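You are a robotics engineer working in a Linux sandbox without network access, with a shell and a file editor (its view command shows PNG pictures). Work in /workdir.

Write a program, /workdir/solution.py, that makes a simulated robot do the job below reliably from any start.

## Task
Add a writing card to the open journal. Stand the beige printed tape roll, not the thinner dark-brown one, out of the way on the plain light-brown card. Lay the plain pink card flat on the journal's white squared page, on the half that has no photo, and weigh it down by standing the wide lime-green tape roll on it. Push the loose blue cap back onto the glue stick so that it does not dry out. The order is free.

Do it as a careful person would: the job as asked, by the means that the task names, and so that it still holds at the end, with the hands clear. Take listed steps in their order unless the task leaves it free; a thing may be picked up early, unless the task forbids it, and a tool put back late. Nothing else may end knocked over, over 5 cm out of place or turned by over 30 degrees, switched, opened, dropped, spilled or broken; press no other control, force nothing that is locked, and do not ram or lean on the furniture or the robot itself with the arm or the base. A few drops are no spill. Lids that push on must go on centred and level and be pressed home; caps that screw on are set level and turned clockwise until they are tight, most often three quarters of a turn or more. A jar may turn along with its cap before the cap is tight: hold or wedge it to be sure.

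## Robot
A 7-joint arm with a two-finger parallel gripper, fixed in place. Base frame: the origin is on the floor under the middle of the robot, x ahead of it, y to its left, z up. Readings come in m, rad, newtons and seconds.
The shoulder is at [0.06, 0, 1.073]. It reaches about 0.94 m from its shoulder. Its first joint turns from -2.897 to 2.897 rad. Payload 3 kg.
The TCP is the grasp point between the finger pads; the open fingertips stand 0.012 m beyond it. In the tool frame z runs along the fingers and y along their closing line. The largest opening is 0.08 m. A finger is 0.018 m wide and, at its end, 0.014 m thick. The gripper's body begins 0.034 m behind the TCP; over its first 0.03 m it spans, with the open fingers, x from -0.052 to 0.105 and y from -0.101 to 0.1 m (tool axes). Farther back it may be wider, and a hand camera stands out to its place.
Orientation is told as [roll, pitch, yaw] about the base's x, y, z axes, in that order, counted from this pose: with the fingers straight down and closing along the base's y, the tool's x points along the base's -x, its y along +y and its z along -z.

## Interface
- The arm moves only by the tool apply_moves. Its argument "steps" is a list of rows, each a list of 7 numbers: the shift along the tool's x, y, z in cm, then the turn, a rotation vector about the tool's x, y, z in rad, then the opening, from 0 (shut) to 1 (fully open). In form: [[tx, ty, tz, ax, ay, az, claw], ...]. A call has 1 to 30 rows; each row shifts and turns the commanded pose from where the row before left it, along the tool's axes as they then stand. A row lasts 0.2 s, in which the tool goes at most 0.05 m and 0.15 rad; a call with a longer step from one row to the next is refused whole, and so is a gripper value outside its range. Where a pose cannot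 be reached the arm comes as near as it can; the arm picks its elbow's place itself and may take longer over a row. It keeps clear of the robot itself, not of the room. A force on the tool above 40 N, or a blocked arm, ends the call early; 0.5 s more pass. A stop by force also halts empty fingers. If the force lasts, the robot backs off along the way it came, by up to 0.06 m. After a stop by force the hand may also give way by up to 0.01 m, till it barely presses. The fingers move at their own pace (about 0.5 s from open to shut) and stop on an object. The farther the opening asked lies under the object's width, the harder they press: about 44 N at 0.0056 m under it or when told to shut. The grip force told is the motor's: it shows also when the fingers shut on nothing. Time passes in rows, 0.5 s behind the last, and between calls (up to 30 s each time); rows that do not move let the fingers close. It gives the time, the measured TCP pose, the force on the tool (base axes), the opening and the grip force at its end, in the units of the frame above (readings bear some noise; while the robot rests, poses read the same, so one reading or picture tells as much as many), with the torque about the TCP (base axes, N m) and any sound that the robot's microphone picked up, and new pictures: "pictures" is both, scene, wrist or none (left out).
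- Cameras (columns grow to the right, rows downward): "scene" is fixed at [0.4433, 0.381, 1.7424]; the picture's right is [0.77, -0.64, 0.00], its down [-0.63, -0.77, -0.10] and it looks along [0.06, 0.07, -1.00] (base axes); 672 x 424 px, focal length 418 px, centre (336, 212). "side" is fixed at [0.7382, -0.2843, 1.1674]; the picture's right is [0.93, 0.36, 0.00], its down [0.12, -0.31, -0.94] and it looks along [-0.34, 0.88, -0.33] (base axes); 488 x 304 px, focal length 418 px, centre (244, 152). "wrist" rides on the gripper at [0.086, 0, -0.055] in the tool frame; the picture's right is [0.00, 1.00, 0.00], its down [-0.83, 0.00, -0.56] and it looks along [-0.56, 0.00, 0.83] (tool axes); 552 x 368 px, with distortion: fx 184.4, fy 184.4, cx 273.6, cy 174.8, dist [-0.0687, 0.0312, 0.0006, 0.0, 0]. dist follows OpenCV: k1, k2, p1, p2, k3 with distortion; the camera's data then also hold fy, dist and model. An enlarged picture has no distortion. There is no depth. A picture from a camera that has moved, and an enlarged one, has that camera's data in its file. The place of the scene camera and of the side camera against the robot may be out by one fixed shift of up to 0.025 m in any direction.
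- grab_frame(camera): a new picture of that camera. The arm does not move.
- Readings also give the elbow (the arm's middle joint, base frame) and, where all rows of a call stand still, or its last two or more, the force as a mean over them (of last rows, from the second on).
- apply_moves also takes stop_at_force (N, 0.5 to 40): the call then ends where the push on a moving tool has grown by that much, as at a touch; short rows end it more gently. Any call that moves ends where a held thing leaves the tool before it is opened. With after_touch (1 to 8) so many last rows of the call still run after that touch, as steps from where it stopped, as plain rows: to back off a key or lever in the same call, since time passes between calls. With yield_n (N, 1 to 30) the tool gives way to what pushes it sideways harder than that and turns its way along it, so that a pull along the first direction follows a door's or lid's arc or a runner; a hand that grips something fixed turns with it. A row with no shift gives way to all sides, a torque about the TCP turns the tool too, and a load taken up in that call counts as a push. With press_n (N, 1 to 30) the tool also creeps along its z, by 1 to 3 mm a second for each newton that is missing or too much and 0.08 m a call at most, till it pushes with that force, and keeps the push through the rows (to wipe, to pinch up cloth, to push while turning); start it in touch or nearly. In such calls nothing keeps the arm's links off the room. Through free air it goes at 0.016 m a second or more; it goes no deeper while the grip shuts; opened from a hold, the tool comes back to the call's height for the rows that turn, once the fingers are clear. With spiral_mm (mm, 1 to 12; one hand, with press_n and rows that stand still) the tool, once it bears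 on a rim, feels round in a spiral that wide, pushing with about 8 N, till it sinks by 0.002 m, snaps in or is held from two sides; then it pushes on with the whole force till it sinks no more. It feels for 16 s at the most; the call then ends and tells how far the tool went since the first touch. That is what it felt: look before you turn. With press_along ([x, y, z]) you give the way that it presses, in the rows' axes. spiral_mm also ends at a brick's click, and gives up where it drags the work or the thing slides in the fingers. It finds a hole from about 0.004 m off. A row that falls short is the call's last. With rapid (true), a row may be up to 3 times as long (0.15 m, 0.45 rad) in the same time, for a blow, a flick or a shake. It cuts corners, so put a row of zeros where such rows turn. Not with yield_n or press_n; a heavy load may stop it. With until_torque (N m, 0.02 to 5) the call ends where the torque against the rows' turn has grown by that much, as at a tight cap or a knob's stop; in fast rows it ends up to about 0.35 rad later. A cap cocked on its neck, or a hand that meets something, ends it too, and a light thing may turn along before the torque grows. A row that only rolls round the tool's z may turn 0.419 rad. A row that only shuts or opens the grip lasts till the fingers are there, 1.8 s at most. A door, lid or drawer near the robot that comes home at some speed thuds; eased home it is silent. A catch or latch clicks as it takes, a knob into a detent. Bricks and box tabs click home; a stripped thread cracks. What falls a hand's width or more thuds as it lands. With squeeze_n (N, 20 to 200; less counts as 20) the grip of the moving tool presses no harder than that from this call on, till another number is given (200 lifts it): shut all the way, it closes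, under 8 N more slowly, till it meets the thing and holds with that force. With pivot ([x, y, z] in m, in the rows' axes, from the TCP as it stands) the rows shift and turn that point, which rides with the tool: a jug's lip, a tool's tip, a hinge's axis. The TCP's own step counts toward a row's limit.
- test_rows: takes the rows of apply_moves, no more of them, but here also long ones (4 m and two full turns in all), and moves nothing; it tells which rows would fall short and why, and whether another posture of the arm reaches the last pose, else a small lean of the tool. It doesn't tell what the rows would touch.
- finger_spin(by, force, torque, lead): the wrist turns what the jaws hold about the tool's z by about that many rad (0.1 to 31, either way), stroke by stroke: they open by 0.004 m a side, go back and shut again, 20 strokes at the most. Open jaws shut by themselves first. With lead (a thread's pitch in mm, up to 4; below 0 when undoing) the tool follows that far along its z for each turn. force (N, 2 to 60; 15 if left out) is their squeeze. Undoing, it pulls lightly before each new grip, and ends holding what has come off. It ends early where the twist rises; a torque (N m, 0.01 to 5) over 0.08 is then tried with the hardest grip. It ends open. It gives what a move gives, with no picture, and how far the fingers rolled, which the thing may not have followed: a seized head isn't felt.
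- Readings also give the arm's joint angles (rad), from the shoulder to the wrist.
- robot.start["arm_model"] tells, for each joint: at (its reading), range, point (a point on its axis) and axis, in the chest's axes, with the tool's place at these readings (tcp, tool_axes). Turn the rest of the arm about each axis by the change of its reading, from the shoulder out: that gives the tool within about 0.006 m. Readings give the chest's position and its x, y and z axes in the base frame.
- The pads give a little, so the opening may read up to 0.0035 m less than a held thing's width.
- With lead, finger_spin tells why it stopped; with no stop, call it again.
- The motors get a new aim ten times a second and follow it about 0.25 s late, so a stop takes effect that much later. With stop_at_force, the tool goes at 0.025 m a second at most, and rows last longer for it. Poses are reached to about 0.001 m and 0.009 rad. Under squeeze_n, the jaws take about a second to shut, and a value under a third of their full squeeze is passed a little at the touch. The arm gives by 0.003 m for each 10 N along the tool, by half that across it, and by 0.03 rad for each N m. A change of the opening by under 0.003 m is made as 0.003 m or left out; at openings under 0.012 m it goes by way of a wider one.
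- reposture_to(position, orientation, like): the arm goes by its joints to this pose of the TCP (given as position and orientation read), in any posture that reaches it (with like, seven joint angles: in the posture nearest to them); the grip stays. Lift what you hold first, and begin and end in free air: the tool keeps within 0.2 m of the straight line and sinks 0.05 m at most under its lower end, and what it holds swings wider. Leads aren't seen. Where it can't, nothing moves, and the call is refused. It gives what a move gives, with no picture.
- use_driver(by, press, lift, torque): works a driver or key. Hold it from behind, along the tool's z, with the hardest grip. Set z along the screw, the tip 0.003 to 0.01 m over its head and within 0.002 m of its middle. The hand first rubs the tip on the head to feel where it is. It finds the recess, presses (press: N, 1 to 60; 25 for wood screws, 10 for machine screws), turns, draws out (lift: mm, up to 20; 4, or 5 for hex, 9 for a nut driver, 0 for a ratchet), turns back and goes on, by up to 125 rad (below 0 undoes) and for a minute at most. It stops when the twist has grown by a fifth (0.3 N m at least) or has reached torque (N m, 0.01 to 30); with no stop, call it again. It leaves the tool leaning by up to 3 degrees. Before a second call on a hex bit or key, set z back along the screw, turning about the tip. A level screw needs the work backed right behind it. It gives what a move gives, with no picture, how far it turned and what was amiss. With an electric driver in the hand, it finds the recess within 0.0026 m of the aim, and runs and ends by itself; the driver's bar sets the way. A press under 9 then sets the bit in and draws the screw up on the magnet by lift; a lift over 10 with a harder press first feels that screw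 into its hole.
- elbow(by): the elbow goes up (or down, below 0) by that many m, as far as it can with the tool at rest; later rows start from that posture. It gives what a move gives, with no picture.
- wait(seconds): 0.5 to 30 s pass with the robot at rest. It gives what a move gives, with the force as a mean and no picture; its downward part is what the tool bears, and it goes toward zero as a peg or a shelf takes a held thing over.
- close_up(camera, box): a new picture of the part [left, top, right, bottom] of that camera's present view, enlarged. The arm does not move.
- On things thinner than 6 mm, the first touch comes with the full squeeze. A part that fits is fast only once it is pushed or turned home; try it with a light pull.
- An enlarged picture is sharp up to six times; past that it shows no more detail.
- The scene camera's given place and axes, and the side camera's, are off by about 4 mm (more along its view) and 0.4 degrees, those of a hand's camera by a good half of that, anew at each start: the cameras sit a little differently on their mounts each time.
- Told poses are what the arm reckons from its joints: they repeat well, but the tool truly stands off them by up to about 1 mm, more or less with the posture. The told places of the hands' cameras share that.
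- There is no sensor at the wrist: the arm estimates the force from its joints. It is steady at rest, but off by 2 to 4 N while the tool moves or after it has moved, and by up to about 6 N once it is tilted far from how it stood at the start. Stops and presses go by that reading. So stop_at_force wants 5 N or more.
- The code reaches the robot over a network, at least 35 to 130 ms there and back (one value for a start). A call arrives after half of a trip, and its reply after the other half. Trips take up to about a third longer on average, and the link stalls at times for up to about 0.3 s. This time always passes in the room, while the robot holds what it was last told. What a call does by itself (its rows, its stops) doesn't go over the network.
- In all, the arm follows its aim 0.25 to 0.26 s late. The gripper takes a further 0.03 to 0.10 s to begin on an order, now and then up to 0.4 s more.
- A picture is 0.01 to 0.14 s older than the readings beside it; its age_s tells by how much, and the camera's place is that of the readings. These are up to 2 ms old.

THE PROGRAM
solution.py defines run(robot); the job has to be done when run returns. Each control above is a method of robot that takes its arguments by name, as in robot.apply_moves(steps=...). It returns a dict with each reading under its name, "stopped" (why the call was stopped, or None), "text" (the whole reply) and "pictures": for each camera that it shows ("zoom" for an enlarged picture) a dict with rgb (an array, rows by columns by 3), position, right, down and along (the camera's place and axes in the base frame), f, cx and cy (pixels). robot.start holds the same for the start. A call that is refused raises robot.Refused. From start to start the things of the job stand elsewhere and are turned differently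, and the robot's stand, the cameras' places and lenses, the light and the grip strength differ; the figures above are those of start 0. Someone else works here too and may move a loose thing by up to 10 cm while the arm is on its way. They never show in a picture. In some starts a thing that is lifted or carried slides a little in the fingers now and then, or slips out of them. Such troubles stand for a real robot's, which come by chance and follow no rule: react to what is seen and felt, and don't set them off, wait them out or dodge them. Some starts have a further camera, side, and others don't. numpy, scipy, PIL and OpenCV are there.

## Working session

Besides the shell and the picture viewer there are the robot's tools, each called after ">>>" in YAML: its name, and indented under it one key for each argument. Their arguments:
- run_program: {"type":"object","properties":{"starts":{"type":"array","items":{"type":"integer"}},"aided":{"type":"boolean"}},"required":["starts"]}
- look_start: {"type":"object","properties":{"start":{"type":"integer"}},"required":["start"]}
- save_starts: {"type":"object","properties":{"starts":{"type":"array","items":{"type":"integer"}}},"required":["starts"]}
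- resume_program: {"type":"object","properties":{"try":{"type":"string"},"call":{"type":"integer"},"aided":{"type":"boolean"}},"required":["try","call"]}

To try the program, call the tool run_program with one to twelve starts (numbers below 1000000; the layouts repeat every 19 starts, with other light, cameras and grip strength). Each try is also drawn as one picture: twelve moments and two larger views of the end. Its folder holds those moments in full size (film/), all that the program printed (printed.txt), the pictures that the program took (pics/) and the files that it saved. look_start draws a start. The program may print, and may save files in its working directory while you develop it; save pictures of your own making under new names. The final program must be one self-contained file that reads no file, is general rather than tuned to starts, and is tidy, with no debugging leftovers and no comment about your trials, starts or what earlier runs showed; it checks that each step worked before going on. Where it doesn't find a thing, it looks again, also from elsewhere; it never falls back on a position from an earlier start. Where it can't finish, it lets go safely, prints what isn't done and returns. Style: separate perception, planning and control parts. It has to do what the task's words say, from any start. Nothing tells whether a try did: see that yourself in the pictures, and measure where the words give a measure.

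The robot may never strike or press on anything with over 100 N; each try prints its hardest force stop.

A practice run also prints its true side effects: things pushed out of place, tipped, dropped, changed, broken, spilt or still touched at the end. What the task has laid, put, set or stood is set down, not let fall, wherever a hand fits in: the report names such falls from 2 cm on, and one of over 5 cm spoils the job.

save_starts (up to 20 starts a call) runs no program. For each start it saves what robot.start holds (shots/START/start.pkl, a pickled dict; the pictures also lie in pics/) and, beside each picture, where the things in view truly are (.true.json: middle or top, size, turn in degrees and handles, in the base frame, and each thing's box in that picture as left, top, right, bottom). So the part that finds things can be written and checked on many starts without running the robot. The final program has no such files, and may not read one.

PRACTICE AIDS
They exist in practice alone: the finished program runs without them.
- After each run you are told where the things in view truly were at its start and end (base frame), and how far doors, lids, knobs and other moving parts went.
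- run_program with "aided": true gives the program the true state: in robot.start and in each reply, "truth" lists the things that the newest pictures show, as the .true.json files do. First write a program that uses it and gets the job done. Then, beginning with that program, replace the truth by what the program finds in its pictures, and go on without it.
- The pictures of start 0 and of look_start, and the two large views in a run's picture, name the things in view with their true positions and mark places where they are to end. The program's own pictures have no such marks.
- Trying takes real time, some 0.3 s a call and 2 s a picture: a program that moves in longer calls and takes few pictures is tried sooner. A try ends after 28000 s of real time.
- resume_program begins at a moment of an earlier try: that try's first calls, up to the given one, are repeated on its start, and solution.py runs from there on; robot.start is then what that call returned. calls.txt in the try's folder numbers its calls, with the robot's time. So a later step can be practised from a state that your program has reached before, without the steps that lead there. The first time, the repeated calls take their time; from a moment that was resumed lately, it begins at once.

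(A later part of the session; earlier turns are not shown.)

```bash
cd /workdir && cat src/00_head.py src/10_percept.py
```

```text
"""Add a writing card to the open journal and cap the glue stick.

Parts: geometry, perception (pictures -> places of things), planning (places ->
poses and routes), control (poses -> robot calls) and the job itself.
Lengths are in metres and angles in radians, in the robot's base frame.
"""
import math
from collections import namedtuple

import cv2
import numpy as np
from scipy.optimize import least_squares
from scipy.spatial.transform import Rotation

Cylinder = namedtuple("Cylinder", "radius height")

DESK_HEIGHT = 0.75                      # nominal; the hand measures it by touch
CARD_LENGTH, CARD_WIDTH = 0.102, 0.076
PAGE_HEIGHT = 0.004                     # of the squared page over the desk
PHOTO_LENGTH, PHOTO_WIDTH = 0.100, 0.074
PHOTO_OFFSET, PHOTO_TURN = 0.103, -0.028    # the photo against the middle of the free half
BORE_RADIUS = 0.015                     # of the tape rolls
CAP_RIMS = (0.0125, 0.0119)             # the radii of the cap's chamfered rims, below and above
STICK_SHOULDER = 0.065                  # the cap's rim rests here when it is home
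STICK_BANDS = (0.013, 0.060)            # the dark label lies between these heights
CYLINDERS = {"beige roll": Cylinder(0.023, 0.025), "lime roll": Cylinder(0.0275, 0.032),
             "cap": Cylinder(0.0131, 0.028), "glue stick": Cylinder(0.0131, 0.081),
             "capped stick": Cylinder(0.0131, 0.093)}
JOURNAL = np.array([(-0.06, -0.165), (0.165, 0.055)])   # its corners, from the middle of the free half

FINGERTIP = 0.0125                      # beyond the TCP
MAX_OPENING = 0.08
UP = np.array([0.0, 0.0, 1.0])


class Setback(Exception):
    """A step did not go as planned; it may be tried again."""


# ---------------------------------------------------------------- geometry

Pose = namedtuple("Pose", "position axes")
FINGERS_DOWN = np.diag([-1.0, 1.0, -1.0])


def turn(vector):
    return Rotation.from_rotvec(np.asarray(vector, float)).as_matrix()


def turn_between(axes_from, axes_to):
    """The rotation vector, in the first axes, that leads to the second."""
    return Rotation.from_matrix(axes_from.T @ axes_to).as_rotvec()


def heading(angle):
    return np.array([math.cos(angle), math.sin(angle), 0.0])


def bearing(vector):
    return math.atan2(vector[1], vector[0])


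def wrap(angle, period=2 * math.pi):
    return (angle + period / 2) % period - period / 2


def gap(a, b):
    """Level distance between two points."""
    return math.hypot(a[0] - b[0], a[1] - b[1])


def at_height(point, z):
    return np.array([point[0], point[1], z])


def ramp(value, zero, one):
    return np.clip((value - zero) / (one - zero), 0.0, 1.0)


def grid(xs, ys, zs=(0.0,)):
    return np.stack(np.meshgrid(xs, ys, zs, indexing="ij"), -1).reshape(-1, 3)


def arcs(radii, heights, first=-180, last=165, count=24):
    """Points on level circles round the z axis, between two angles given in degrees."""
    r, z, a = grid(radii, heights, np.radians(np.linspace(first, last, count))).T
    return np.stack([r * np.cos(a), r * np.sin(a), z], -1)


def rim(length, width, count=7):
    """Points round a level rectangle and their outward normals."""
    s = np.linspace(-0.42, 0.42, count)
    ends, sides = grid([-length / 2, length / 2], s * width), grid(s * length, [-width / 2, width / 2])
    return np.vstack([ends, sides]), np.vstack([np.sign(ends) * [1, 0, 0], np.sign(sides) * [0, 1, 0]])


def ball(centre, radius):
    return centre + radius * np.vstack([np.eye(3), -np.eye(3)])


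def placed(points, position, yaw):
    """Local points, turned about z and shifted; position and yaw may be arrays of many places."""
    cos, sin = np.cos(yaw)[..., None], np.sin(yaw)[..., None]
    x, y, z = points.T
    turned = np.stack([cos * x - sin * y, sin * x + cos * y, z + 0 * cos], -1)
    return turned + np.asarray(position)[..., None, :]


# ---------------------------------------------------------------- perception

Sighting = namedtuple("Sighting", "position yaw score lying", defaults=[False])     # position: the middle of the foot
Shape = namedtuple("Shape", "parts seed symmetry")          # symmetry None: round, it faces the camera
Edge = namedtuple("Edge", "point inward")                   # the desk's near edge


class View:
    """A picture with its camera model, and its colours as they differ from the desk's."""

    def __init__(self, picture, shift=(0.0, 0.0, 0.0), blockers=()):
        self.rgb = np.asarray(picture["rgb"])
        self.height, self.width = self.rgb.shape[:2]
        self.origin = np.asarray(picture["position"], float) + shift
        self.axes = np.array([picture["right"], picture["down"], picture["along"]], float)
        self.focal = np.array([picture["f"], picture.get("fy", picture["f"])], float)
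        self.centre = np.array([picture["cx"], picture["cy"]], float) - 0.5
        self.dist = np.zeros(5) if picture.get("dist") is None else np.asarray(picture["dist"], float)
        self.clear = np.ones((self.height, self.width), np.float32)
        for points in blockers:
            ahead = points[(points - self.origin) @ self.axes[2] > 0.01]
            if len(ahead) > 2:
                pixels = np.clip(self.project(ahead), -3000, 3000).astype(np.int32)
                cv2.fillConvexPoly(self.clear, cv2.convexHull(pixels), 0.0)
        self.light, self.red, self.yellow = self._against_desk()
        self._colours = {}

    def _against_desk(self):
        """Log brightness, red-green and yellow-blue, each less the value of the bare desk nearby."""
        r, g, b = np.moveaxis(np.log(cv2.GaussianBlur(self.rgb.astype(np.float32), (0, 0), 0.6) + 6), -1, 0)
        tones = np.dstack([(r + g + b) / 3, r - g, (r + g) / 2 - b])
        small = cv2.resize(tones, None, fx=0.25, fy=0.25, interpolation=cv2.INTER_AREA)
        light, red, yellow = np.moveaxis(small, -1, 0)
        rough = cv2.morphologyEx(light, cv2.MORPH_GRADIENT, np.ones((3, 3), np.uint8))
        usable = (rough < 0.12) & (light < 5.5) & (cv2.resize(self.clear, light.shape[::-1]) > 0.99)
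        greyness = np.exp(-((red - 0.05) / 0.2) ** 2 - ((yellow - 0.12) / 0.3) ** 2)
        votes, reds, yellows = np.histogram2d(red.ravel(), yellow.ravel(), 60, [(-0.5, 0.7)] * 2,
                                              weights=(usable * greyness * np.exp(light)).ravel())
        i, j = np.unravel_index(cv2.GaussianBlur(votes, (0, 0), 1.0).argmax(), votes.shape)
        desk = np.zeros_like(small) + np.float32([0, reds[i] + 0.01, yellows[j] + 0.01])
        for _ in range(3):
            alike = usable & (np.abs(red - desk[..., 1]) < 0.05) & (np.abs(yellow - desk[..., 2]) < 0.08)
            weight = (alike & (light > desk[..., 0] - 0.25)).astype(np.float32)[..., None] + 1e-12
            sums = np.dstack([small * weight, weight])
            sums = cv2.GaussianBlur(sums, (0, 0), 5) + 0.02 * cv2.GaussianBlur(sums, (0, 0), 16) \
                + 1e-4 * sums.mean((0, 1))
            desk = sums[..., :3] / sums[..., 3:]
        return np.moveaxis(tones - cv2.resize(desk, (self.width, self.height)), -1, 0).copy()

    def colour(self, name):
        if name not in self._colours:
            if name.startswith("not "):
                self._colours[name] = 1 - self.colour(name[4:])
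            else:
                self._colours[name] = COLOURS[name](self.light, self.red, self.yellow).astype(np.float32)
        return self._colours[name]

    def project(self, points):
        """Pixels of points in the base frame; those behind the lens land far outside the picture."""
        local = (np.asarray(points, float) - self.origin) @ self.axes.T
        x, y = np.moveaxis(np.clip(local[..., :2] / np.maximum(local[..., 2:], 1e-3), -9, 9), -1, 0)
        if self.dist.any():
            k1, k2, p1, p2, k3 = self.dist
            r2 = x * x + y * y
            gain = 1 + r2 * (k1 + r2 * (k2 + r2 * k3))
            x, y = (x * gain + 2 * p1 * x * y + p2 * (r2 + 2 * x * x),
                    y * gain + p1 * (r2 + 2 * y * y) + 2 * p2 * x * y)
        return np.where(local[..., 2:] > 1e-3, np.stack([x, y], -1) * self.focal + self.centre, -1e4)

    @staticmethod
    def read(image, pixels):
        """The image's values at a 2-D array of pixels; 0 outside it."""
        pixels = pixels.astype(np.float32)
        return cv2.remap(image, pixels[..., 0], pixels[..., 1], cv2.INTER_LINEAR)

    def sees(self, points):
        """Whether each of these points is in the picture and not behind the robot."""
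        return self.read(self.clear, self.project(np.atleast_2d(points))[None])[0] > 0.99


COLOURS = {
    "pink": lambda v, r, y: ramp(r, .06, .12) * ramp(r, .55, .4) * ramp(r - y, -.12, -.02) * ramp(v, -1.1, -.7),
    "tan": lambda v, r, y: ramp(y, .2, .34) * ramp(r, .07, .14) * ramp(y - r, .03, .12) * ramp(v, -1.5, -1.1),
    "beige": lambda v, r, y: ramp(y, .14, .28) * ramp(r, -.02, .04) * ramp(v, -1.8, -1.3),
    "lime": lambda v, r, y: ramp(y, .3, .55) * ramp(r, .08, 0),
    "blue": lambda v, r, y: ramp(y, -.18, -.38) * ramp(r, -.1, -.3),
    "dark": lambda v, r, y: ramp(v, -.45, -.85),
    "hole": lambda v, r, y: np.maximum(ramp(v, -.35, -.75) * ramp(y, .42, .25), ramp(v, -1.2, -1.6) * ramp(y, .9, .6)),
    "bluish": lambda v, r, y: ramp(y + r, -.06, -.4) * ramp(v, -.15, -.4),
    "grey": lambda v, r, y: (.6 + .4 * ramp(v, -.1, -.5)) * ramp(np.hypot(r, y), .5, .25),
    "desk": lambda v, r, y: ramp(np.hypot(r, .7 * y), .17, .09) * ramp(v, -1.15, -.7),
    "paper": lambda v, r, y: ramp(np.hypot(r, .7 * (y + .08)), .17, .1) * ramp(v, -.6, -.3),
    "paper or pink": lambda v, r, y: np.maximum(COLOURS["paper"](v, r, y), COLOURS["pink"](v, r, y)),
    "bright": lambda v, r, y: ramp(np.hypot(r, y), .15, .3) * ramp(v, -1.2, -.8),
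}


def around(colour, cylinder, power, margins=(0.003, 0.007)):
    """Parts just outside the outline of a standing cylinder seen from +x: before, behind, left and right."""
    radii, heights = cylinder.radius + np.array(margins), np.linspace(0, cylinder.height, 4)
    return [(colour, points, power) for points in (
        arcs(radii, [0], -60, 60, 5), arcs(radii, [cylinder.height], 120, 240, 5),
        arcs(radii, heights, 90, 90, 1), arcs(radii, heights, -90, -90, 1))]


def flank(cylinder, heights):
    return arcs([cylinder.radius], heights, -55, 55, 5)


def card_shape(colour):
    points, normals = rim(CARD_LENGTH, CARD_WIDTH)
    inside = np.vstack([points - margin * normals for margin in (0.002, 0.006, 0.018)])
    outside = np.vstack([points + margin * normals for margin in (0.002, 0.007)])
    return Shape([(colour, inside, 1.5), ("not " + colour, outside, 1.5)], (colour, [0, 0.028, 0]), math.pi)


def roll_shape(roll, top_colour, flank_colour):
    top = arcs([BORE_RADIUS + 0.002, roll.radius - 0.002], [roll.height], count=11, last=147)
    bore = arcs([0.005, BORE_RADIUS - 0.004], [roll.height], count=8, last=135)
    return Shape([(top_colour, top, 2), ("hole", bore, 1.2),
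                  (flank_colour, flank(roll, np.array([0.2, 0.5, 0.8]) * roll.height), 0.3),
                  *around("not " + top_colour, roll, 0.08, (0.002, 0.004))],
                 (top_colour, [0, roll.radius - 0.005, roll.height]), None)


def cap_shape(cap):
    top = arcs([0.005, cap.radius - 0.002], [cap.height], count=8, last=135)
    return Shape([("blue", np.vstack([top, flank(cap, [0.003, 0.01, 0.018, 0.025])]), 1.2),
                  *around("not blue", cap, 0.4, (0.002, 0.005)), *around("desk", cap, 0.25, (0.005, 0.012))],
                 ("blue", [cap.radius - 0.003, 0, cap.height - 0.006]), None)


def stick_shape(stick):
    """Two blue bands with a grey or black label between them, under a pale tip."""
    foot, band = np.array([0.003, 0.009]), np.array([0.061, 0.063])
    beside = arcs([stick.radius + 0.004, stick.radius + 0.009], np.r_[foot, band], -90, 90, 2)
    tip = arcs([0.002, 0.006], [stick.height], count=4, last=90)
    return Shape([("bluish", flank(stick, foot), 0.8), ("bluish", flank(stick, band), 0.8),
                  ("grey", flank(stick, np.linspace(0.018, 0.053, 5)), 1), ("desk", tip, 0.7),
                  ("not blue", beside, 2), *around("desk", stick, 0.08, (0.004, 0.012))],
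                 ("bluish", [stick.radius, 0, 0.006]), None)


def capped_shape(stick):
    """A blue foot and a blue head with the label between them."""
    foot, head = np.array([0.003, 0.009]), np.linspace(0.062, 0.09, 8)
    beside = arcs([stick.radius + 0.004, stick.radius + 0.009], np.r_[foot, head], -90, 90, 2)
    return Shape([("bluish", flank(stick, foot), 0.8), ("bluish", flank(stick, head), 2),
                  ("not blue", flank(stick, np.linspace(0.018, 0.053, 5)), 1), ("not blue", beside, 2),
                  *around("not blue", stick, 0.3)], ("bluish", [stick.radius, 0, 0.006]), None)


def page_shape():
    """The journal about the middle of its free half page; x points to the photo, y away from the spine."""
    middle = np.array([PHOTO_OFFSET, 0, PAGE_HEIGHT])
    photo = middle + grid(np.linspace(-0.045, 0.045, 7), np.linspace(-0.032, 0.032, 5))
    margins = [middle + grid(np.linspace(-0.045, 0.045, 7), [side * (PHOTO_WIDTH / 2 + 0.004)]) for side in (-1, 1)]
    free = grid(np.linspace(-0.04, 0.046, 7), np.linspace(-0.042, 0.042, 5), [PAGE_HEIGHT])
    facing = grid(np.linspace(-0.038, 0.14, 7), [-0.06, -0.095, -0.13], [PAGE_HEIGHT])
    beyond = grid([-0.08], np.linspace(-0.13, 0.04, 7))
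    return Shape([("dark", photo, 1), *[("paper", margin, 0.4) for margin in margins], ("paper or pink", free, 0.7),
                  ("bright", facing, 0.5), ("desk", beyond, 0.5)], ("dark", middle), 2 * math.pi)


SHAPES = {"pink card": card_shape("pink"), "brown card": card_shape("tan"), "page": page_shape(),
          "beige roll": roll_shape(CYLINDERS["beige roll"], "tan", "beige"),
          "lime roll": roll_shape(CYLINDERS["lime roll"], "lime", "lime"),
          "cap": cap_shape(CYLINDERS["cap"]), "glue stick": stick_shape(CYLINDERS["glue stick"]),
          "capped stick": capped_shape(CYLINDERS["capped stick"])}


def shape_yaws(view, shape, positions, yaws):
    if shape.symmetry:
        return yaws
    return np.arctan2(view.origin[1] - positions[:, 1], view.origin[0] - positions[:, 0])


def shape_scores(view, shape, positions, yaws):
    """How well the shape fits at each of many places, from 0 to 1; hidden points count as doubtful."""
    yaws = shape_yaws(view, shape, positions, yaws)
    scores = np.ones(len(positions))
    for first in range(0, len(positions), 5000):
        batch = slice(first, first + 5000)
        for colour, points, power in shape.parts:
            pixels = view.project(placed(points, positions[batch], yaws[batch]))
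            clear = view.read(view.clear, pixels)
            support = view.read(view.colour(colour), pixels) * clear + 0.3 * (1 - clear)
            scores[batch] *= (0.02 + 0.98 * support.mean(1)) ** power
    return scores


def find_shape(view, shape, centre, radius, allowed=None, count=1):
    """The best places for a shape within a radius of a centre and at its height, best first."""
    step = 0.008 if shape.symmetry else 0.004
    span = np.arange(-radius, radius + step / 2, step)
    spots = grid(span, span)
    spots = spots[np.hypot(spots[:, 0], spots[:, 1]) <= radius] + centre
    if allowed is not None:
        spots = spots[allowed(spots)]
    seed_colour, seed_point = shape.seed
    seed_image = cv2.dilate(view.colour(seed_colour) * view.clear, np.ones((3, 3), np.uint8))
    trials = []
    for yaw in np.arange(0, shape.symmetry or 0.1, math.pi / 18):
        yaws = shape_yaws(view, shape, spots, np.full(len(spots), yaw))
        u, v = np.rint(view.project(placed(np.array([seed_point], float), spots, yaws)[:, 0])).astype(int).T
        hit = (u >= 0) & (v >= 0) & (u < view.width) & (v < view.height)
        hit[hit] = seed_image[v[hit], u[hit]] > 0.4
        trials.append(np.column_stack([spots[hit], yaws[hit]]))
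    trials = np.vstack(trials)
    sketch = shape._replace(parts=[(colour, points[::3], power) for colour, points, power in shape.parts])
    scores = shape_scores(view, sketch, trials[:, :3], trials[:, 3])
    found = []
    while len(found) < count + 3 and len(scores) and scores.max() > 0:
        best = trials[scores.argmax()]
        scores[np.hypot(*(trials[:, :2] - best[:2]).T) < 0.025] = 0
        found.append(climb(view, shape, best, step))
    found.sort(key=lambda sighting: -sighting.score)
    return [s for i, s in enumerate(found) if all(gap(s.position, t.position) > 0.02 for t in found[:i])][:count]


def climb(view, shape, place, step):
    """Improve a place (x, y, z, yaw) on ever finer grids."""
    offsets = np.linspace(-1, 1, 5)
    moves = grid(offsets, offsets, offsets * 20 if shape.symmetry else [0.0])
    moves = np.insert(moves, 2, 0.0, axis=1)
    for size in (step, step / 2, step / 4):
        trials = place + moves * size
        scores = shape_scores(view, shape, trials[:, :3], trials[:, 3])
        place = np.average(trials, 0, np.exp((scores / scores.max() - 1) / 0.01))
    return Sighting(place[:3], place[3], scores.max())


Piece = namedtuple("Piece", "image points normals tangents")    # of an outline; the image is brighter inside


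def find_edges(view, piece, reach):
    """Near each point of a piece: the edge's pixel, its normal in the picture, its sureness; whether it is in view."""
    offsets = np.linspace(-1, 1, 41)
    normals = np.cross(piece.tangents, piece.points - view.origin)
    normals *= (np.sign((normals * piece.normals).sum(1)) / np.linalg.norm(normals, axis=1))[:, None]
    pixels = view.project(piece.points[:, None] + reach * offsets[:, None] * normals[:, None])
    drops = -np.gradient(cv2.GaussianBlur(view.read(piece.image, pixels), (7, 1), 1.2), axis=1)
    peak = (drops * (1 - 0.5 * offsets ** 2)).argmax(1)
    strength = drops[np.arange(len(peak)), peak]
    crest = np.maximum(drops - 0.5 * strength[:, None], 0) * (np.abs(np.arange(41) - peak[:, None]) < 9)
    edge = piece.points + reach * ((crest @ offsets) / (crest.sum(1) + 1e-9))[:, None] * normals
    along = view.project(edge + 1e-3 * piece.tangents) - view.project(edge)
    across = along[:, ::-1] * [1, -1] / (np.linalg.norm(along, axis=1, keepdims=True) + 1e-9)
    seen = view.read(view.clear, pixels).min(1) > 0.99
    typical = max(np.percentile(strength[seen], 70), 0.005) if seen.any() else 1.0
    return view.project(edge), across, seen * ramp(strength / typical, 0.15, 0.6), seen


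def fit_outline(view, outline, guess, reaches, pull=1.0):
    """Adjust a model's numbers till its outline(numbers), a list of pieces, lies on the picture's edges.

    pull holds each number to its guess (pixels per unit). Returns the numbers and the
    share of the visible outline that lies on an edge."""
    numbers = guess = np.array(guess, float)
    distance = np.linalg.norm(outline(guess)[0].points.mean(0) - view.origin)
    slack = 1 + 0.0003 * view.focal[0] / distance       # pixels by which a true edge may miss the model
    for reach in reaches:
        found = [find_edges(view, piece, reach) for piece in outline(numbers)]
        targets, across, weights, seen = (np.concatenate(column) for column in zip(*found))

        def misses(trial):
            pixels = view.project(np.vstack([piece.points for piece in outline(trial)]))
            return ((pixels - targets) * across).sum(1)

        numbers = least_squares(lambda trial: np.r_[misses(trial) * weights, (trial - guess) * pull], numbers,
                                loss="soft_l1", f_scale=slack / 4, x_scale=1e-3).x
    return numbers, float(weights @ (np.abs(misses(numbers)) < slack) / max(seen.sum(), 0.5 * len(seen)))


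def level_piece(image, points, normals, position, yaw):
    normals = placed(normals, np.zeros(3), yaw)
    return Piece(image, placed(points, position, yaw), normals, np.cross(UP, normals))


def fit_card(view, sighting, image, free_height=False):
    """A card's place from its edges; with free_height its distance follows from its size."""
    points, normals = rim(CARD_LENGTH, CARD_WIDTH, 12)
    numbers, share = fit_outline(view, lambda n: [level_piece(image, points, normals, n[:3], n[3])],
                                 [*sighting.position, sighting.yaw], (0.007, 0.004, 0.003),
                                 np.array([1, 1, 1 if free_height else 1e5, 1]))
    return Sighting(numbers[:3], numbers[3], sighting.score), share


def fit_page(view, sighting):
    """The free half page's place from the rim of the photo on the other half."""
    points, normals = rim(PHOTO_LENGTH, PHOTO_WIDTH, 10)
    dark, z = -view.light, sighting.position[2]

    def outline(n):
        middle = at_height(n, z + PAGE_HEIGHT) + PHOTO_OFFSET * heading(n[2])
        return [level_piece(dark, points, normals, middle, n[2] + PHOTO_TURN)]

    numbers, share = fit_outline(view, outline, [*sighting.position[:2], sighting.yaw], (0.008, 0.005, 0.003))
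    return Sighting(at_height(numbers, z), numbers[2], sighting.score), share


def fit_roll(view, sighting, roll):
    """A tape roll's place from the rim of its bore, the far rim of its top and the near rim of its foot."""
    bore, dull = arcs([1.0], [0]), -(view.light + view.yellow)

    def outline(n):
        front = facing(view, Pose(at_height(n, sighting.position[2]), np.eye(3)))
        return [level_piece(dull, (BORE_RADIUS + n[2]) * bore, bore, front.position + roll.height * UP, 0.0),
                rim_piece(view.yellow, front, roll.radius, roll.height, 1, 180),
                rim_piece(view.yellow, front, roll.radius, 0, -1)]

    numbers, share = fit_outline(view, outline, [*sighting.position[:2], 0], (0.005, 0.003, 0.002),
                                 np.array([300, 300, 2000]))
    return sighting._replace(position=at_height(numbers, sighting.position[2])), share


def fit_stick(view, sighting):
    """A standing glue stick's place from the rims of its two blue bands."""
    blue, radius = -(view.red + view.yellow), CYLINDERS["glue stick"].radius

    def outline(n):
        frame = facing(view, Pose(at_height(n, sighting.position[2]), np.eye(3)))
        return [rim_piece(blue, frame, radius, height, way)
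                for height, way in ((0, -1), (STICK_BANDS[0], 1), (STICK_BANDS[1], -1))]

    numbers, share = fit_outline(view, outline, sighting.position[:2], (0.004, 0.002, 0.0015))
    return sighting._replace(position=at_height(numbers, sighting.position[2])), share


def cap_frame(cap):
    """The frame of one end of the cap; z runs along the cap: upwards, or along the yaw if it lies."""
    if not cap.lying:
        return Pose(cap.position, np.eye(3))
    radius, height = CYLINDERS["cap"]
    axes = turn(cap.yaw * UP) @ turn([0, math.pi / 2, 0])
    return Pose(cap.position + radius * UP - height / 2 * axes[:, 2], axes)


def fit_cap(view, cap):
    """The place of a standing or a lying cap from its outline; its yaw is told towards the camera."""
    blue, (radius, height) = np.tanh(-1.5 * (view.red + view.yellow)), CYLINDERS["cap"]
    deep, front = blue - 0.4 * view.light, bearing(view.origin - cap.position)
    cap = cap._replace(yaw=front + wrap(cap.yaw - front, math.pi))
    shows_end = (view.origin - cap_frame(cap).position) @ cap_frame(cap).axes[:, 2] > height

    def moved(n):
        return cap._replace(position=at_height(n, cap.position[2]), yaw=n[2])

    def outline(n):
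        frame = facing(view, cap_frame(moved(n)))
        return [rim_piece(blue, frame, CAP_RIMS[0], 0, -1),
                rim_piece(blue, frame, CAP_RIMS[1], height, 1, 180 if shows_end else 0),
                side_piece(view, deep, frame, radius + n[3], 0.001, height - 0.003)]

    numbers, share = fit_outline(view, outline, [*cap.position[:2], cap.yaw, 0], (0.007, 0.004, 0.002, 0.0015),
                                 np.array([1, 1, 1, 500]))
    return moved(numbers), share


def fit_loose_cap(view, cap):
    """The place of the cap, which is taken to stand unless a lying one fits clearly."""
    fits = [fit_cap(view, cap._replace(lying=False))]
    if fits[0][1] < 0.93:
        fits += [fit_cap(view, cap._replace(yaw=yaw, lying=True)) for yaw in np.arange(8) * math.pi / 8]
    return max((fit for fit in fits if fit[1] > 0.78 or not fit[0].lying), key=lambda fit: fit[1])


def shows_bore(view, cap):
    """Whether the end of the cap that faces the camera is its open one: a bright rim round a darker hollow."""
    frame = cap_frame(cap)
    rings = frame.position + arcs([0.009, 0.0116], [CYLINDERS["cap"].height]) @ frame.axes.T
    hollow, border = view.read(view.light, view.project(rings).reshape(2, -1, 2))
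    return np.median(border - hollow) > 0.25


def fit_held_cap(view, frame):
    """Where the rim of the cap in the fingers is: it was gripped a little off the frame, or has slid along it."""
    blue, height = -(view.red + view.yellow), CYLINDERS["cap"].height

    def outline(n):
        front = facing(view, Pose(frame.position + frame.axes @ n, frame.axes))
        return [rim_piece(blue, front, CAP_RIMS[0], 0, -1), rim_piece(blue, front, CAP_RIMS[1], height, 1, 180),
                rim_piece(view.light, front, CAP_RIMS[1], height, -1)]

    fits = []
    for pull, doubt in (([1, 1, 1e5], 0.0), ([1e5, 1, 1], 0.12)):
        numbers, _ = fit_outline(view, lambda n: outline(n)[:1], np.zeros(3), (0.007, 0.003, 0.0015), np.array(pull))
        numbers, share = fit_outline(view, outline, numbers, (0.0015, 0.001), np.array([1, 1, 2000]))
        fits.append((frame.position + frame.axes @ numbers, share - doubt))
    return max(fits, key=lambda fit: fit[1])


def facing(view, frame):
    """A cylinder's frame, turned about its axis till x points to the camera."""
    return Pose(frame.position, frame.axes @ turn(bearing((view.origin - frame.position) @ frame.axes) * UP))


def framed_piece(image, frame, points, normals, tangents):
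    return Piece(image, frame.position + points @ frame.axes.T, normals @ frame.axes.T, tangents @ frame.axes.T)


def rim_piece(image, frame, radius, height, way, middle=0):
    """An arc of a cylinder's rim round an angle in degrees; way is 1 if the image is brighter below it, else -1."""
    points = arcs([radius], [height], middle - 65, middle + 65, 15)
    return framed_piece(image, frame, points, 0 * points + way * UP, np.cross(UP, points) / radius)


def side_piece(view, image, frame, radius, low, high):
    """The two lines along which the camera's rays graze a cylinder."""
    distance = (view.origin - frame.position) @ frame.axes[:, 0]
    graze = math.degrees(math.acos(np.clip(radius / distance, 0, 0.99)))
    points = arcs([radius], np.linspace(low, high, 10), -graze, graze, 2)
    return framed_piece(image, frame, points, points * [1, 1, 0] / radius, 0 * points + UP)


def find_desk_edge(view, desk):
    """The straight border, facing the robot, between the desk's colour and the floor's."""
    angles, distances, _ = grid(np.radians(np.arange(-180, 180, 2)), np.arange(0.1, 0.6, 0.01)).T
    feet = np.stack([distances * np.cos(angles), distances * np.sin(angles), desk + 0 * angles], -1)
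    sides = [view.project(placed(grid([offset], np.linspace(-0.8, 0.8, 33)), feet, angles))
             for offset in (-0.015, 0.015, 0.05)]
    outer, inner, farther = (view.read(view.colour("desk"), pixels) for pixels in sides)
    seen = view.read(view.clear, sides[0]) * view.read(view.clear, sides[1])
    best = (seen * (np.minimum(inner, farther) - outer)).sum(1).argmax()
    return Edge(feet[best], heading(angles[best]))


def fit_desk_edge(view, edge, near, span):
    """The edge, refined within a span to both sides of a point; the camera must be over the desk."""
    foot = near - ((near - edge.point) @ edge.inward) * edge.inward
    foot[2] = edge.point[2]
    points = grid([0.0], np.linspace(-span, span, 40))
    image = view.colour("desk") + 0.5 * view.light
    numbers, share = fit_outline(
        view, lambda n: [level_piece(image, points, 0 * points + [-1, 0, 0], foot + n[0] * edge.inward, n[1])],
        [0.0, bearing(edge.inward)], (0.045, 0.02, 0.008, 0.004))
    return Edge(foot + numbers[0] * edge.inward, heading(numbers[1])), share


def refine(view, name, sighting):
    """A sighting made exact by the thing's edges, and the share of them that was found."""
    if name == "page":
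        return fit_page(view, sighting)
    if name.endswith("card"):
        return fit_card(view, sighting, view.red if name == "pink card" else view.yellow)
    if name.endswith("roll"):
        return fit_roll(view, sighting, CYLINDERS[name])
    if name.endswith("stick"):
        return fit_stick(view, sighting)
    return fit_loose_cap(view, sighting)


def hand_blockers(pose, opening, held=None):
    """Convex parts of the hand, and of a held cylinder, that hide things from a camera."""
    parts = [grid([-0.03, 0.022], np.linspace(-0.105, 0.105, 9), [-0.034, -0.04])]
    for side in (-1, 1):
        tip = grid([-0.011, 0.011], side * (opening / 2 + np.array([-0.001, 0.016])), [0.0145, -0.008])
        root = grid([-0.013, 0.013], side * (opening / 2 + np.array([0.004, 0.032])), [-0.034])
        parts.append(np.vstack([tip, root]))
    if held is not None:
        parts.append(arcs([held.radius + 0.006], [-0.02, held.height]))
    return [pose.position + part @ pose.axes.T for part in parts]
```

```bash
cd /workdir && cat src/20_plan.py src/30_control.py
```

```text
# ---------------------------------------------------------------- planning

Grip = namedtuple("Grip", "turn tilt opening turn_rate")    # fingertips on a card; turn_rate in rad per m slid
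Stroke = namedtuple("Stroke", "start end grip")             # the card's places, as x, y, z, yaw
Grab = namedtuple("Grab", "side joints")                    # side 1: the tool's y points up; -1: down

TWISTS = np.arange(-1.75, 3.2, 0.25)    # of the hand against the arm's plane: what the last joint allows
CARD_GRIPS = [Grip(quarters * math.pi / 2, tilt, *((0.06, 12.0) if quarters % 2 else (0.04, 6.0)))
              for quarters in range(4) for tilt in (-0.33, -0.17, 0.17, 0.33)]
STROKE_LENGTH = 0.07                    # at most
STROKE_LAG = 0.0035                     # the fingertips slip this far before the card follows them
CARD_OVERHANG = 0.035
TIP_TILTS = (0.38, -0.76)               # as far as the hand can lean over the desk, camera down and camera up
LAY_PITCH = math.radians(43)
LAY_SHORT = 0.005                       # the card's far edge lands short, and creeps on as the near one comes down
LET_DOWN = ((50, 0.011, 0.014), (56, 0.006, 0.008), (61, 0.002, 0.005),     # the lower fingertip's pitch in degrees,
            (64, -0.002, 0.004), (64, -0.014, 0.004))                       # reach under the card, and height


def leaning(yaw, tilt=0.0):
    """Tool axes with the fingers down, tipped towards the yaw's direction; they close level."""
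    return turn(yaw * UP) @ turn([0, -tilt, 0]) @ FINGERS_DOWN


def pitched(yaw, pitch, side):
    """Tool axes that point along a yaw and down by a pitch, with one finger above the other."""
    return leaning(yaw, math.pi / 2 - pitch) @ turn([0, 0, side * math.pi / 2])


def raised(pose, height):
    return Pose(pose.position + height * UP, pose.axes)


class ArmModel:
    """The arm's kinematics, from the joint axes that the robot reports."""

    def __init__(self, start):
        model, chest = start["arm_model"], np.asarray(start["chest position"], float)
        self.joints, self.limits = np.array(model["at"]), np.array(model["range"])
        self.points, self.directions = model["point"] + chest, np.array(model["axis"])
        self.tool = Pose(model["tcp"] + chest, Rotation.from_matrix(np.transpose(model["tool_axes"])).as_matrix())
        self.shoulder = self.points[1]

    def forward(self, joints):
        """The tool's pose, and each joint's point and direction."""
        spin, shift, points, directions = np.eye(3), np.zeros(3), [], []
        for step, point, direction in zip(turn(self.directions * (joints - self.joints)[:, None]),
                                          self.points, self.directions):
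            points.append(spin @ point + shift)
            directions.append(spin @ direction)
            spin, shift = spin @ step, shift + spin @ (point - step @ point)
        return Pose(spin @ self.tool.position + shift, spin @ self.tool.axes), np.array(points), np.array(directions)

    def solve(self, pose, seed):
        """Joint angles near a seed that reach the pose, well within their ranges and with a bent elbow; or None."""
        low, high = self.limits.T + [[0.12], [-0.12]]
        low[3] = 1.0
        joints = np.clip(seed, low, high)
        for _ in range(25):
            tool, points, directions = self.forward(joints)
            error = np.r_[pose.position - tool.position, 0.3 * tool.axes @ turn_between(tool.axes, pose.axes)]
            if np.linalg.norm(error) < 5e-4:
                return joints
            jacobian = np.vstack([np.cross(directions, tool.position - points).T, 0.3 * directions.T])
            step = jacobian.T @ np.linalg.solve(jacobian @ jacobian.T + 1e-4 * np.eye(6), error)
            joints = np.clip(joints + step * min(1, 0.4 / np.abs(step).max()), low, high)
        return None

    def azimuth(self, point):
        return bearing(point - self.shoulder)

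    def to_polar(self, pose):
        """Radius, azimuth and height about the shoulder's axis; the hand's twist and swing against the arm's plane."""
        azimuth = self.azimuth(pose.position)
        axes = turn(-azimuth * UP) @ pose.axes
        swing = np.cross(-UP, axes[:, 2])
        swing *= math.acos(np.clip(-axes[2, 2], -1, 1)) / max(np.linalg.norm(swing), 1e-9)
        twist = wrap(bearing(-(turn(-swing) @ axes)[:, 0]) - TWISTS.mean()) + TWISTS.mean()
        return np.array([gap(pose.position, self.shoulder), azimuth, pose.position[2], twist, *swing[:2]])

    def from_polar(self, polar):
        radius, azimuth, height, twist, *swing = polar
        return Pose(at_height(self.shoulder + radius * heading(azimuth), height),
                    turn(azimuth * UP) @ turn([*swing, 0]) @ leaning(twist))

    def plain_posture(self, pose):
        """Joint angles that reach the pose with the elbow up and the wrist as straight as may be; or None."""
        _, azimuth, _, twist, *_ = self.to_polar(pose)
        return self.solve(pose, [azimuth, 0.5, 0, 1.6, 0, 1.0, -twist])

    def reaches(self, pose):
        return self.plain_posture(pose) is not None

    def arc(self, start, end):
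        """Poses from one to another that swing round the robot and twist the hand the way it can go."""
        first, last = self.to_polar(start), self.to_polar(end)
        change = last - first
        distance = np.linalg.norm(change[:3] * [1, max(first[0], last[0]), 1])
        angle = abs(change[1]) + abs(change[3]) + np.linalg.norm(change[4:])
        count = math.ceil(max(distance / 0.035, angle / 0.125, 1))
        return [self.from_polar(first + change * (i + 1) / count) for i in range(count)]

    def viewpoint(self, target, distance):
        """A pose whose fingers point at the target from above, leaning as little as the reach allows."""
        for tilt in (0.0, 0.15, 0.3, 0.45, 0.6):
            axes = leaning(self.azimuth(target), tilt)
            pose = Pose(target + distance * (UP - math.tan(tilt) * heading(self.azimuth(target))), axes)
            if self.reaches(pose):
                return pose
        return None


def hand_boxes(opening):
    """The hand's body, camera, fingers and wrist as boxes (low corner, high corner) in the tool's axes."""
    inner = opening / 2
    return [((-0.052, -0.101, -0.25), (0.052, 0.101, -0.034)), ((0, -0.04, -0.12), (0.105, 0.04, -0.034)),
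            ((-0.011, -inner - 0.016, -0.01), (0.011, inner + 0.016, FINGERTIP)),
            ((-0.013, -inner - 0.032, -0.034), (0.013, inner + 0.032, -0.01)),
            ((-0.14, -0.14, -0.3), (0.14, 0.14, -0.145))]


def clearance(poses, boxes, points):
    """The least distance from boxes, which ride along these poses, to any of the points."""
    positions, axes = (np.array(column) for column in zip(*poses))
    local = (points - positions[:, None]) @ axes
    return min(np.linalg.norm(local - np.clip(local, low, high), axis=-1).min(initial=1.0) for low, high in boxes)


def depth_below(axes, boxes):
    """How far the boxes hang below the TCP."""
    return max(-np.minimum(np.multiply(low, axes[2]), np.multiply(high, axes[2])).sum() for low, high in boxes)


def obstacle_points(places, without=()):
    """Points on the outsides of the known things."""
    points = [np.empty((0, 3))]
    for name, sighting in places.items():
        if name in without:
            continue
        if name in CYLINDERS:
            radius, height = CYLINDERS[name]
            local = arcs([radius], np.linspace(0, height, round(height / 0.02) + 1), count=12, last=150)
        elif name == "page":
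            local = rim(*np.ptp(JOURNAL, axis=0), 12)[0] + [*JOURNAL.mean(0), 0]
        else:
            local = np.vstack([rim(CARD_LENGTH, CARD_WIDTH)[0],
                               grid([-CARD_LENGTH / 2, CARD_LENGTH / 2], [-CARD_WIDTH / 2, CARD_WIDTH / 2])])
        points.append(placed(local, sighting.position, sighting.yaw))
    return np.vstack(points)


def plan_descent(model, point, tilt, opening, obstacles, shunned=()):
    """The cost and pose of the best way to bring the TCP down on a point with this tilt, or None."""
    options = []
    for twist in TWISTS:
        pose = Pose(point, leaning(model.azimuth(point) + twist, tilt))
        room = min(clearance([raised(pose, h) for h in (0, 0.02, 0.04)], hand_boxes(opening), obstacles),
                   point[2] - depth_below(pose.axes, hand_boxes(opening)[:2]) - DESK_HEIGHT - 0.005)
        dislike = sum(math.exp(-(np.linalg.norm(turn_between(pose.axes, axes)) / 0.7) ** 2) for axes in shunned)
        if room > 0.004:
            options.append((abs(tilt) + 0.1 * abs(twist) + 25 * max(0, 0.03 - room) + dislike, pose))
    options.sort(key=lambda option: option[0])
    return next((option for option in options if model.reaches(option[1])), None)


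def plan_transfer(model, source, target, opening, source_obstacles, target_obstacles, shunned=()):
    """Poses to take and to set down a standing thing; both lean alike, so that it stays upright."""
    best = (math.inf, None, None)
    for tilt in sorted(np.arange(-5, 6) / 10, key=abs):
        if 2 * abs(tilt) >= best[0]:
            break
        put = plan_descent(model, target, tilt, opening, target_obstacles)
        take = put and plan_descent(model, source, tilt, opening, source_obstacles, shunned)
        if take and take[0] + put[0] < best[0]:
            best = (take[0] + put[0], take[1], put[1])
    if best[1] is None:
        raise Setback("the hand has no room, or no reach, to take it and set it down")
    return best[1:]


def plan_righting(model, cap, mouth, hold, edge, obstacles, clutter):
    """Poses to take a fallen cap, whose open end points along mouth, and to set it down nearer to standing.

    To tip it, the hand has to lean far. Where it cannot, the cap is first laid at a roomier
    spot, with its open end away from the robot."""
    body = grid(np.linspace(-0.05, 0.1, 11), np.linspace(-0.1, 0.1, 11), [-0.034, -0.07, -0.1])

    def free(pose, margin):
        points = pose.position + body @ pose.axes.T
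        low = points[points[:, 2] < cap.position[2] + 0.04]
        return clearance([pose], hand_boxes(hold.opening), obstacles) > margin and model.reaches(pose) \
            and not (len(low) and clutter(low[None] * [1, 1, 0] + cap.position[2] * UP).mean() > 0.1)

    def tipping(point, yaw, margin):
        take = Pose(point, leaning(yaw, TIP_TILTS[0]))
        puts = [Pose(at_height(point, cap.position[2] + hold.height), leaning(model.azimuth(point) + twist, TIP_TILTS[1]))
                for twist in (2.5, 2, 3, 1.5, -1.5, 0)]
        return free(take, margin) and next(((take, put) for put in puts if free(put, margin)), None)

    def shifting(spot):
        pairs = [(Pose(grip, leaning(yaw + flip, tilt)), Pose(spot, leaning(model.azimuth(spot) + flip, tilt)))
                 for tilt in (0.0, 0.15, -0.15, 0.3, -0.3) for flip in (0, math.pi)]
        return (spot - edge.point) @ edge.inward > 0.08 and gap(spot, model.shoulder) < 0.72 \
            and tipping(spot, model.azimuth(spot), 0.035) \
            and next((pair for pair in pairs if all(free(pose, 0.005) for pose in pair)), None)

    grip = cap.position + (hold.height - 0.003 * cap.lying) * UP
    yaw = bearing(mouth) if cap.lying else model.azimuth(grip)
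    spots = grip + arcs([0.0, 0.07, 0.14, 0.21], [0], last=150, count=12)[11:]
    poses = tipping(grip, yaw, 0.015) or next(filter(None, map(shifting, spots)), None)
    if poses is None:
        raise Setback("the hand has no room, or no reach, to stand the fallen cap up")
    return poses


def plan_carry(model, start, end, boxes, obstacles, lowest):
    """The lowest arc, with the TCP at least at a given height, on which the boxes clear the obstacles."""
    for height in lowest + np.arange(0, 0.2, 0.02):
        first, last = (Pose(at_height(pose.position, height), pose.axes) for pose in (start, end))
        poses = [first, *model.arc(first, last)]
        if clearance(poses, boxes, obstacles) > 0.018:
            break
    return poses


def overhangs(card, edge):
    """Whether one end of the card stands out squarely over the desk's edge, far enough to be pinched."""
    return abs(CARD_LENGTH / 2 - (card.position - edge.point) @ edge.inward - CARD_OVERHANG) < 0.005 \
        and abs(wrap(card.yaw - bearing(edge.inward), math.pi)) < 0.12


def card_place(page):
    """Where the card belongs on the free half of a page: just clear of the photo."""
    return page._replace(position=page.position - 0.001 * heading(page.yaw) + PAGE_HEIGHT * UP)


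def lies_at(card, place, slack):
    return gap(card.position, place.position) < slack and abs(wrap(card.yaw - place.yaw, math.pi)) < 15 * slack


def plan_grab(model, edge, near, shunned):
    """How the hand, held level, can pinch a card that overhangs the edge near this point; or None."""
    point = near - ((near - edge.point) @ edge.inward) * edge.inward
    along = (point - model.shoulder) @ np.cross(edge.inward, UP)
    if not 0.33 <= abs(along) <= 0.62 or any(gap(point, other) < 0.04 for other in shunned):
        return None
    side, yaw = int(np.sign(along)), bearing(edge.inward)
    axes = pitched(yaw, 0, side)
    joints = [model.azimuth(point) - 0.4 * side, 0.9, 0, 2.2, 1.6 * side, 1.7, -1.5 if side > 0 else -1.64]
    for back, height in ((0.02, 0), (0.07, 0), (0.07, 0.22)):
        joints = model.solve(Pose(point - back * edge.inward + height * UP, axes), joints)
        if joints is None:
            return None
    return Grab(side, joints)


def edge_goals(model, edge, shunned):
    """Places for the card over the edge, well within the stretches where the hand can pinch it."""
    points = [edge.point + along * np.cross(edge.inward, UP) for along in np.arange(-0.9, 0.9, 0.02)]
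    good = [plan_grab(model, edge, point, shunned) for point in points]
    return [Sighting(points[i] + (CARD_LENGTH / 2 - CARD_OVERHANG) * edge.inward, bearing(edge.inward), 1)
            for i in range(1, len(points) - 1) if all(good[i - 1:i + 2])]


def roomy_goals(card, edge, obstacles):
    """Places a little way from the card, at which the hand can twist freely."""
    tall = obstacles[obstacles[:, 2] > card.position[2] + 0.04]
    return [card._replace(position=point) for point in card.position + arcs([0.06, 0.12], [0], count=12, last=150)
            if (point - edge.point) @ edge.inward > 0.05 and all(gap(point, other) > 0.14 for other in tall)]


def card_routes(card, goals):
    """Ways of one or two straight legs from a card to one of the goals, as arrays of places (x, y, z, yaw)."""
    start = np.r_[card.position, card.yaw]
    for goal in goals:
        change = wrap(goal.yaw - card.yaw, math.pi)
        end = np.r_[goal.position, card.yaw + change]
        yield np.array([start, end])
        for corner in (*(card.position + arcs([0.035, 0.07, 0.14], [0], last=135, count=8)),
                       *(goal.position + arcs([0.07], [0], last=135, count=8))):
            first, second = gap(card.position, corner), gap(corner, goal.position)
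            for share in (first / (first + second), 0.0, 1.0):
                yield np.array([start, np.r_[corner, card.yaw + share * change], end])


def route_length(route):
    return np.linalg.norm(np.diff(route[:, :2], axis=0), axis=1).sum()


def subdivide(route, step):
    legs = [np.linspace(a, b, max(math.ceil(gap(a, b) / step - 1e-6), 1) + 1)[1:] for a, b in zip(route, route[1:])]
    return np.vstack([route[0], *legs])


def turn_rate(start, end):
    return max(abs(end[3] - start[3]) - 0.05, 0) / max(gap(start, end) - 2 * STROKE_LAG, 1e-3)


def fingers_on(place, grip):
    return Pose(place[:3] + FINGERTIP * UP, leaning(place[3] + grip.turn, grip.tilt))


def stroke_poses(stroke):
    """The hand's first and last pose; they allow for the card's lagging behind the fingertips."""
    change = stroke.end - stroke.start
    lead = np.r_[STROKE_LAG * heading(bearing(change)), 0]
    return fingers_on(stroke.start - lead, stroke.grip), \
        fingers_on(stroke.end + [0, 0, 0, np.clip(change[3] / 3, -0.05, 0.05)], stroke.grip)


def plan_stroke(model, start, end, obstacles):
    """The cost and the best way to slide the card straight between two places, under two fingertips."""
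    places, options = np.linspace(start, end, 4), []
    azimuths = np.array([model.azimuth(place[:3]) for place in places])
    for grip in CARD_GRIPS:
        twists = np.unwrap(wrap(places[:, 3] + grip.turn - azimuths - TWISTS.mean())) + TWISTS.mean()
        if turn_rate(start, end) <= grip.turn_rate and TWISTS[0] < twists.min() and twists.max() < TWISTS[-1]:
            room = clearance([fingers_on(place, grip) for place in places], hand_boxes(grip.opening)[:2], obstacles)
            if room > 0.006:
                cost = 5 * max(0, 0.03 - room) + 0.002 * np.abs(twists).max() + 0.1 / grip.turn_rate \
                    + 0.01 * grip.tilt + max(0, abs(grip.tilt) - 0.2)
                options.append((cost, Stroke(start, end, grip)))
    return next(((cost, stroke) for cost, stroke in sorted(options, key=lambda option: option[0])
                 if all(model.reaches(fingers_on(place, stroke.grip)) for place in (start, end))), (math.inf, None))


def plan_slide(model, card, goals, edge, obstacles, clutter):
    """The best strokes that slide the card to one of the goals; or None.

    The card keeps off the obstacles, and as far as it can off what clutter(points) rates as not bare."""
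    outline = rim(CARD_LENGTH, CARD_WIDTH)[0]
    card_box = [((-CARD_LENGTH / 2, -CARD_WIDTH / 2, -0.01), (CARD_LENGTH / 2, CARD_WIDTH / 2, 0.01))]
    wanted = min(0.012, clearance([Pose(card.position, turn(card.yaw * UP))], card_box, obstacles) - 0.001)
    best = (math.inf, None)
    for route in sorted(card_routes(card, goals), key=route_length):
        if route_length(route) >= best[0]:
            break
        inside, rate = (route[:, :3] - edge.point) @ edge.inward, max(map(turn_rate, route, route[1:]))
        if rate > max(grip.turn_rate for grip in CARD_GRIPS) or np.any(inside[1:-1] < 0.035):
            continue
        places = subdivide(route, 0.015)
        room = clearance([Pose(*frame) for frame in zip(places[:, :3], turn(places[:, 3:] * UP))], card_box, obstacles)
        cost = route_length(route) * (1 + 6 * clutter(placed(outline, places[:, :3], places[:, 3])).mean()) \
            + 0.003 * rate + 30 * max(0, wanted - room)
        strokes, places = [], subdivide(route, STROKE_LENGTH)
        for start, end in zip(places, places[1:]):
            if cost < best[0]:
                effort, stroke = plan_stroke(model, start, end, obstacles)
                cost += effort
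                strokes.append(stroke)
        if cost < best[0]:
            best = (cost, strokes)
    return best[1]


def plan_lay(place, side, length):
    """Poses that lay down a card which stands out of the fingers by a length.

    At the first, its far edge is on the ground; there the fingers open wide. Along the others, the
    lower finger lets the near edge down and draws out from under it."""
    middle, yaw, forward = place.position, place.yaw, heading(place.yaw)
    axes = pitched(yaw, LAY_PITCH, side)
    poses = [Pose(middle + (CARD_LENGTH / 2 - LAY_SHORT) * forward + 0.001 * UP - length * axes[:, 2], axes)]
    for degrees, ahead, height in LET_DOWN:
        axes = pitched(yaw, math.radians(degrees), side)
        tip = middle + (ahead - CARD_LENGTH / 2) * forward + height * UP
        poses.append(Pose(tip - FINGERTIP * axes[:, 2] + side * MAX_OPENING / 2 * axes[:, 1], axes))
    return poses
# ---------------------------------------------------------------- control

class Arm:
    """Turns poses into robot calls, and notices when one goes wrong."""

    def __init__(self, robot):
        self.robot, self.reading = robot, robot.start
        self.model = ArmModel(robot.start)
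        self.opening = MAX_OPENING      # as asked
        self.holding = False

    @property
    def pose(self):
        return Pose(np.array(self.reading["position"], float),
                    Rotation.from_euler("xyz", self.reading["orientation"]).as_matrix() @ FINGERS_DOWN)

    @property
    def width(self):
        return self.reading["grip_width"]

    def call(self, control, **arguments):
        try:
            reply = getattr(self.robot, control)(**arguments)
        except self.robot.Refused as refusal:
            raise Setback(f"the robot refused {control}: {refusal}") from None
        if "position" in reply:
            self.reading = reply
        return reply

    def rows(self, poses, step, turn_step):
        rows, last = [], self.pose
        for pose in poses:
            shift, spin = pose.position - last.position, turn_between(last.axes, pose.axes)
            count = math.ceil(max(np.linalg.norm(shift) / step, np.linalg.norm(spin) / turn_step, 1))
            for i in range(count):
                axes = last.axes @ turn(spin * i / count)
                rows.append([*map(float, 100 * shift @ axes / count), *map(float, spin / count),
                             self.opening / MAX_OPENING])
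            last = pose
        return rows

    def send(self, rows, **options):
        """Run rows; returns why they were stopped, if they were."""
        for first in range(0, len(rows), 30):
            stopped = self.call("apply_moves", steps=rows[first:first + 30], **options)["stopped"]
            if stopped and "left the tool" in stopped:
                self.holding = False
                raise Setback("it slipped out of the fingers")
            if stopped:
                return stopped
        return None

    def go(self, *poses, step=0.04, turn_step=0.13):
        """Move through free air along these poses; what the first go leaves of the way, a second makes up."""
        for route, slack in ((poses, 0.003), (poses[-1:], 0.008)):
            stopped = self.send(self.rows(route, step, turn_step))
            if stopped:
                raise Setback(f"the arm was stopped: {stopped}")
            if np.linalg.norm(self.pose.position - poses[-1].position) < slack:
                return
        raise Setback("the arm fell short of its aim")

    def shift(self, vector, step=0.04):
        self.go(Pose(self.pose.position + vector, self.pose.axes), step=step)

    def travel(self, goal, floor):
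        """Go to a pose: up, over at a height that keeps the whole hand above the floor, and down."""
        start, boxes = self.pose, hand_boxes(MAX_OPENING)
        if gap(start.position, goal.position) > 0.012 or np.linalg.norm(turn_between(start.axes, goal.axes)) > 0.12:
            height = floor + max(depth_below(pose.axes, boxes) for pose in (start, *self.model.arc(start, goal)))
        else:
            height = max(start.position[2], goal.position[2])
        first, last = (raised(pose, max(0, height - pose.position[2])) for pose in (start, goal))
        if first.position[2] > start.position[2] + 0.005:
            self.go(first)
        self.go(*self.model.arc(first, last))
        if last.position[2] > goal.position[2]:
            self.go(goal)

    def feel(self, goal, step=0.004):
        """Move gently to a pose; tells whether a touch ended the move. A stop counts once it recurs."""
        before = None
        for _ in range(5):
            if not self.send(self.rows([goal], step, 0.05), stop_at_force=6 if step > 0.001 else 5):
                return False
            if before is not None and np.linalg.norm(self.pose.position - before) < 0.0015:
                break
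            before, step = self.pose.position, min(step, 0.001)
        return True

    def ease(self, goal):
        """Creep to a pose, so slowly that a touch on the way stays light enough for paper."""
        return self.feel(goal, step=0.0004)

    def approach(self, goal):
        """Move gently to a pose that should be free."""
        if self.feel(goal) and np.linalg.norm(self.pose.position - goal.position) > 0.003:
            raise Setback("something is in the hand's way")

    def rest(self, rows=1, **options):
        return self.send([[0, 0, 0, 0, 0, 0, self.opening / MAX_OPENING]] * rows, **options)

    def open(self, opening, rows=2):
        shares = np.linspace(min(self.width, opening), opening, rows + 1)[1:] / MAX_OPENING
        self.opening, self.holding = opening, False
        self.send([[0, 0, 0, 0, 0, 0, float(share)] for share in shares])

    def shut(self, squeeze):
        self.opening = 0.0
        self.rest(3, squeeze_n=squeeze)
        self.holding = True

    def press_home(self):
        """Press what the hand holds straight down, ever harder, then take the load off."""
        down = -self.pose.axes[2]
        for force in (15, 30):
            self.rest(8, press_n=force, press_along=down.tolist())
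        if not self.send([[*map(float, 0.04 * down), 0, 0, 0, 0]] * 3):
            self.rest(6, press_n=3, press_along=down.tolist())

    def rub(self, goal, depth):
        """From a light touch, bear down and move to a pose at the same height; then lift off.

        The load comes on only while the fingers move, since a start under load jolts them."""
        start = self.pose
        shift, spin = (goal.position - start.position) * [1, 1, 0], turn_between(start.axes, goal.axes)
        count = int(np.clip(max(np.linalg.norm(shift) / 0.003, 2 + np.linalg.norm(spin) / 0.045), 4, 28))
        poses = [Pose(start.position + shift * i / count - min(i / 3, 1) * depth * UP,
                      start.axes @ turn(spin * max(i - 2, 0) / (count - 2))) for i in range(1, count + 1)]
        self.send(self.rows([*poses, poses[-1], raised(poses[-1], 0.015)], 0.02, 0.1))

    def reposture(self, pose, joints):
        orientation = Rotation.from_matrix(pose.axes @ FINGERS_DOWN).as_euler("xyz")
        reply = self.call("reposture_to", position=pose.position.tolist(), orientation=orientation.tolist(),
                          like=joints.tolist())
        if reply["stopped"]:
            raise Setback(f"the arm was stopped: {reply['stopped']}")

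    def picture(self, camera, box=None):
        if box is None:
            return self.call("grab_frame", camera=camera)["pictures"][camera]
        return self.call("close_up", camera=camera, box=box)["pictures"]["zoom"]
```

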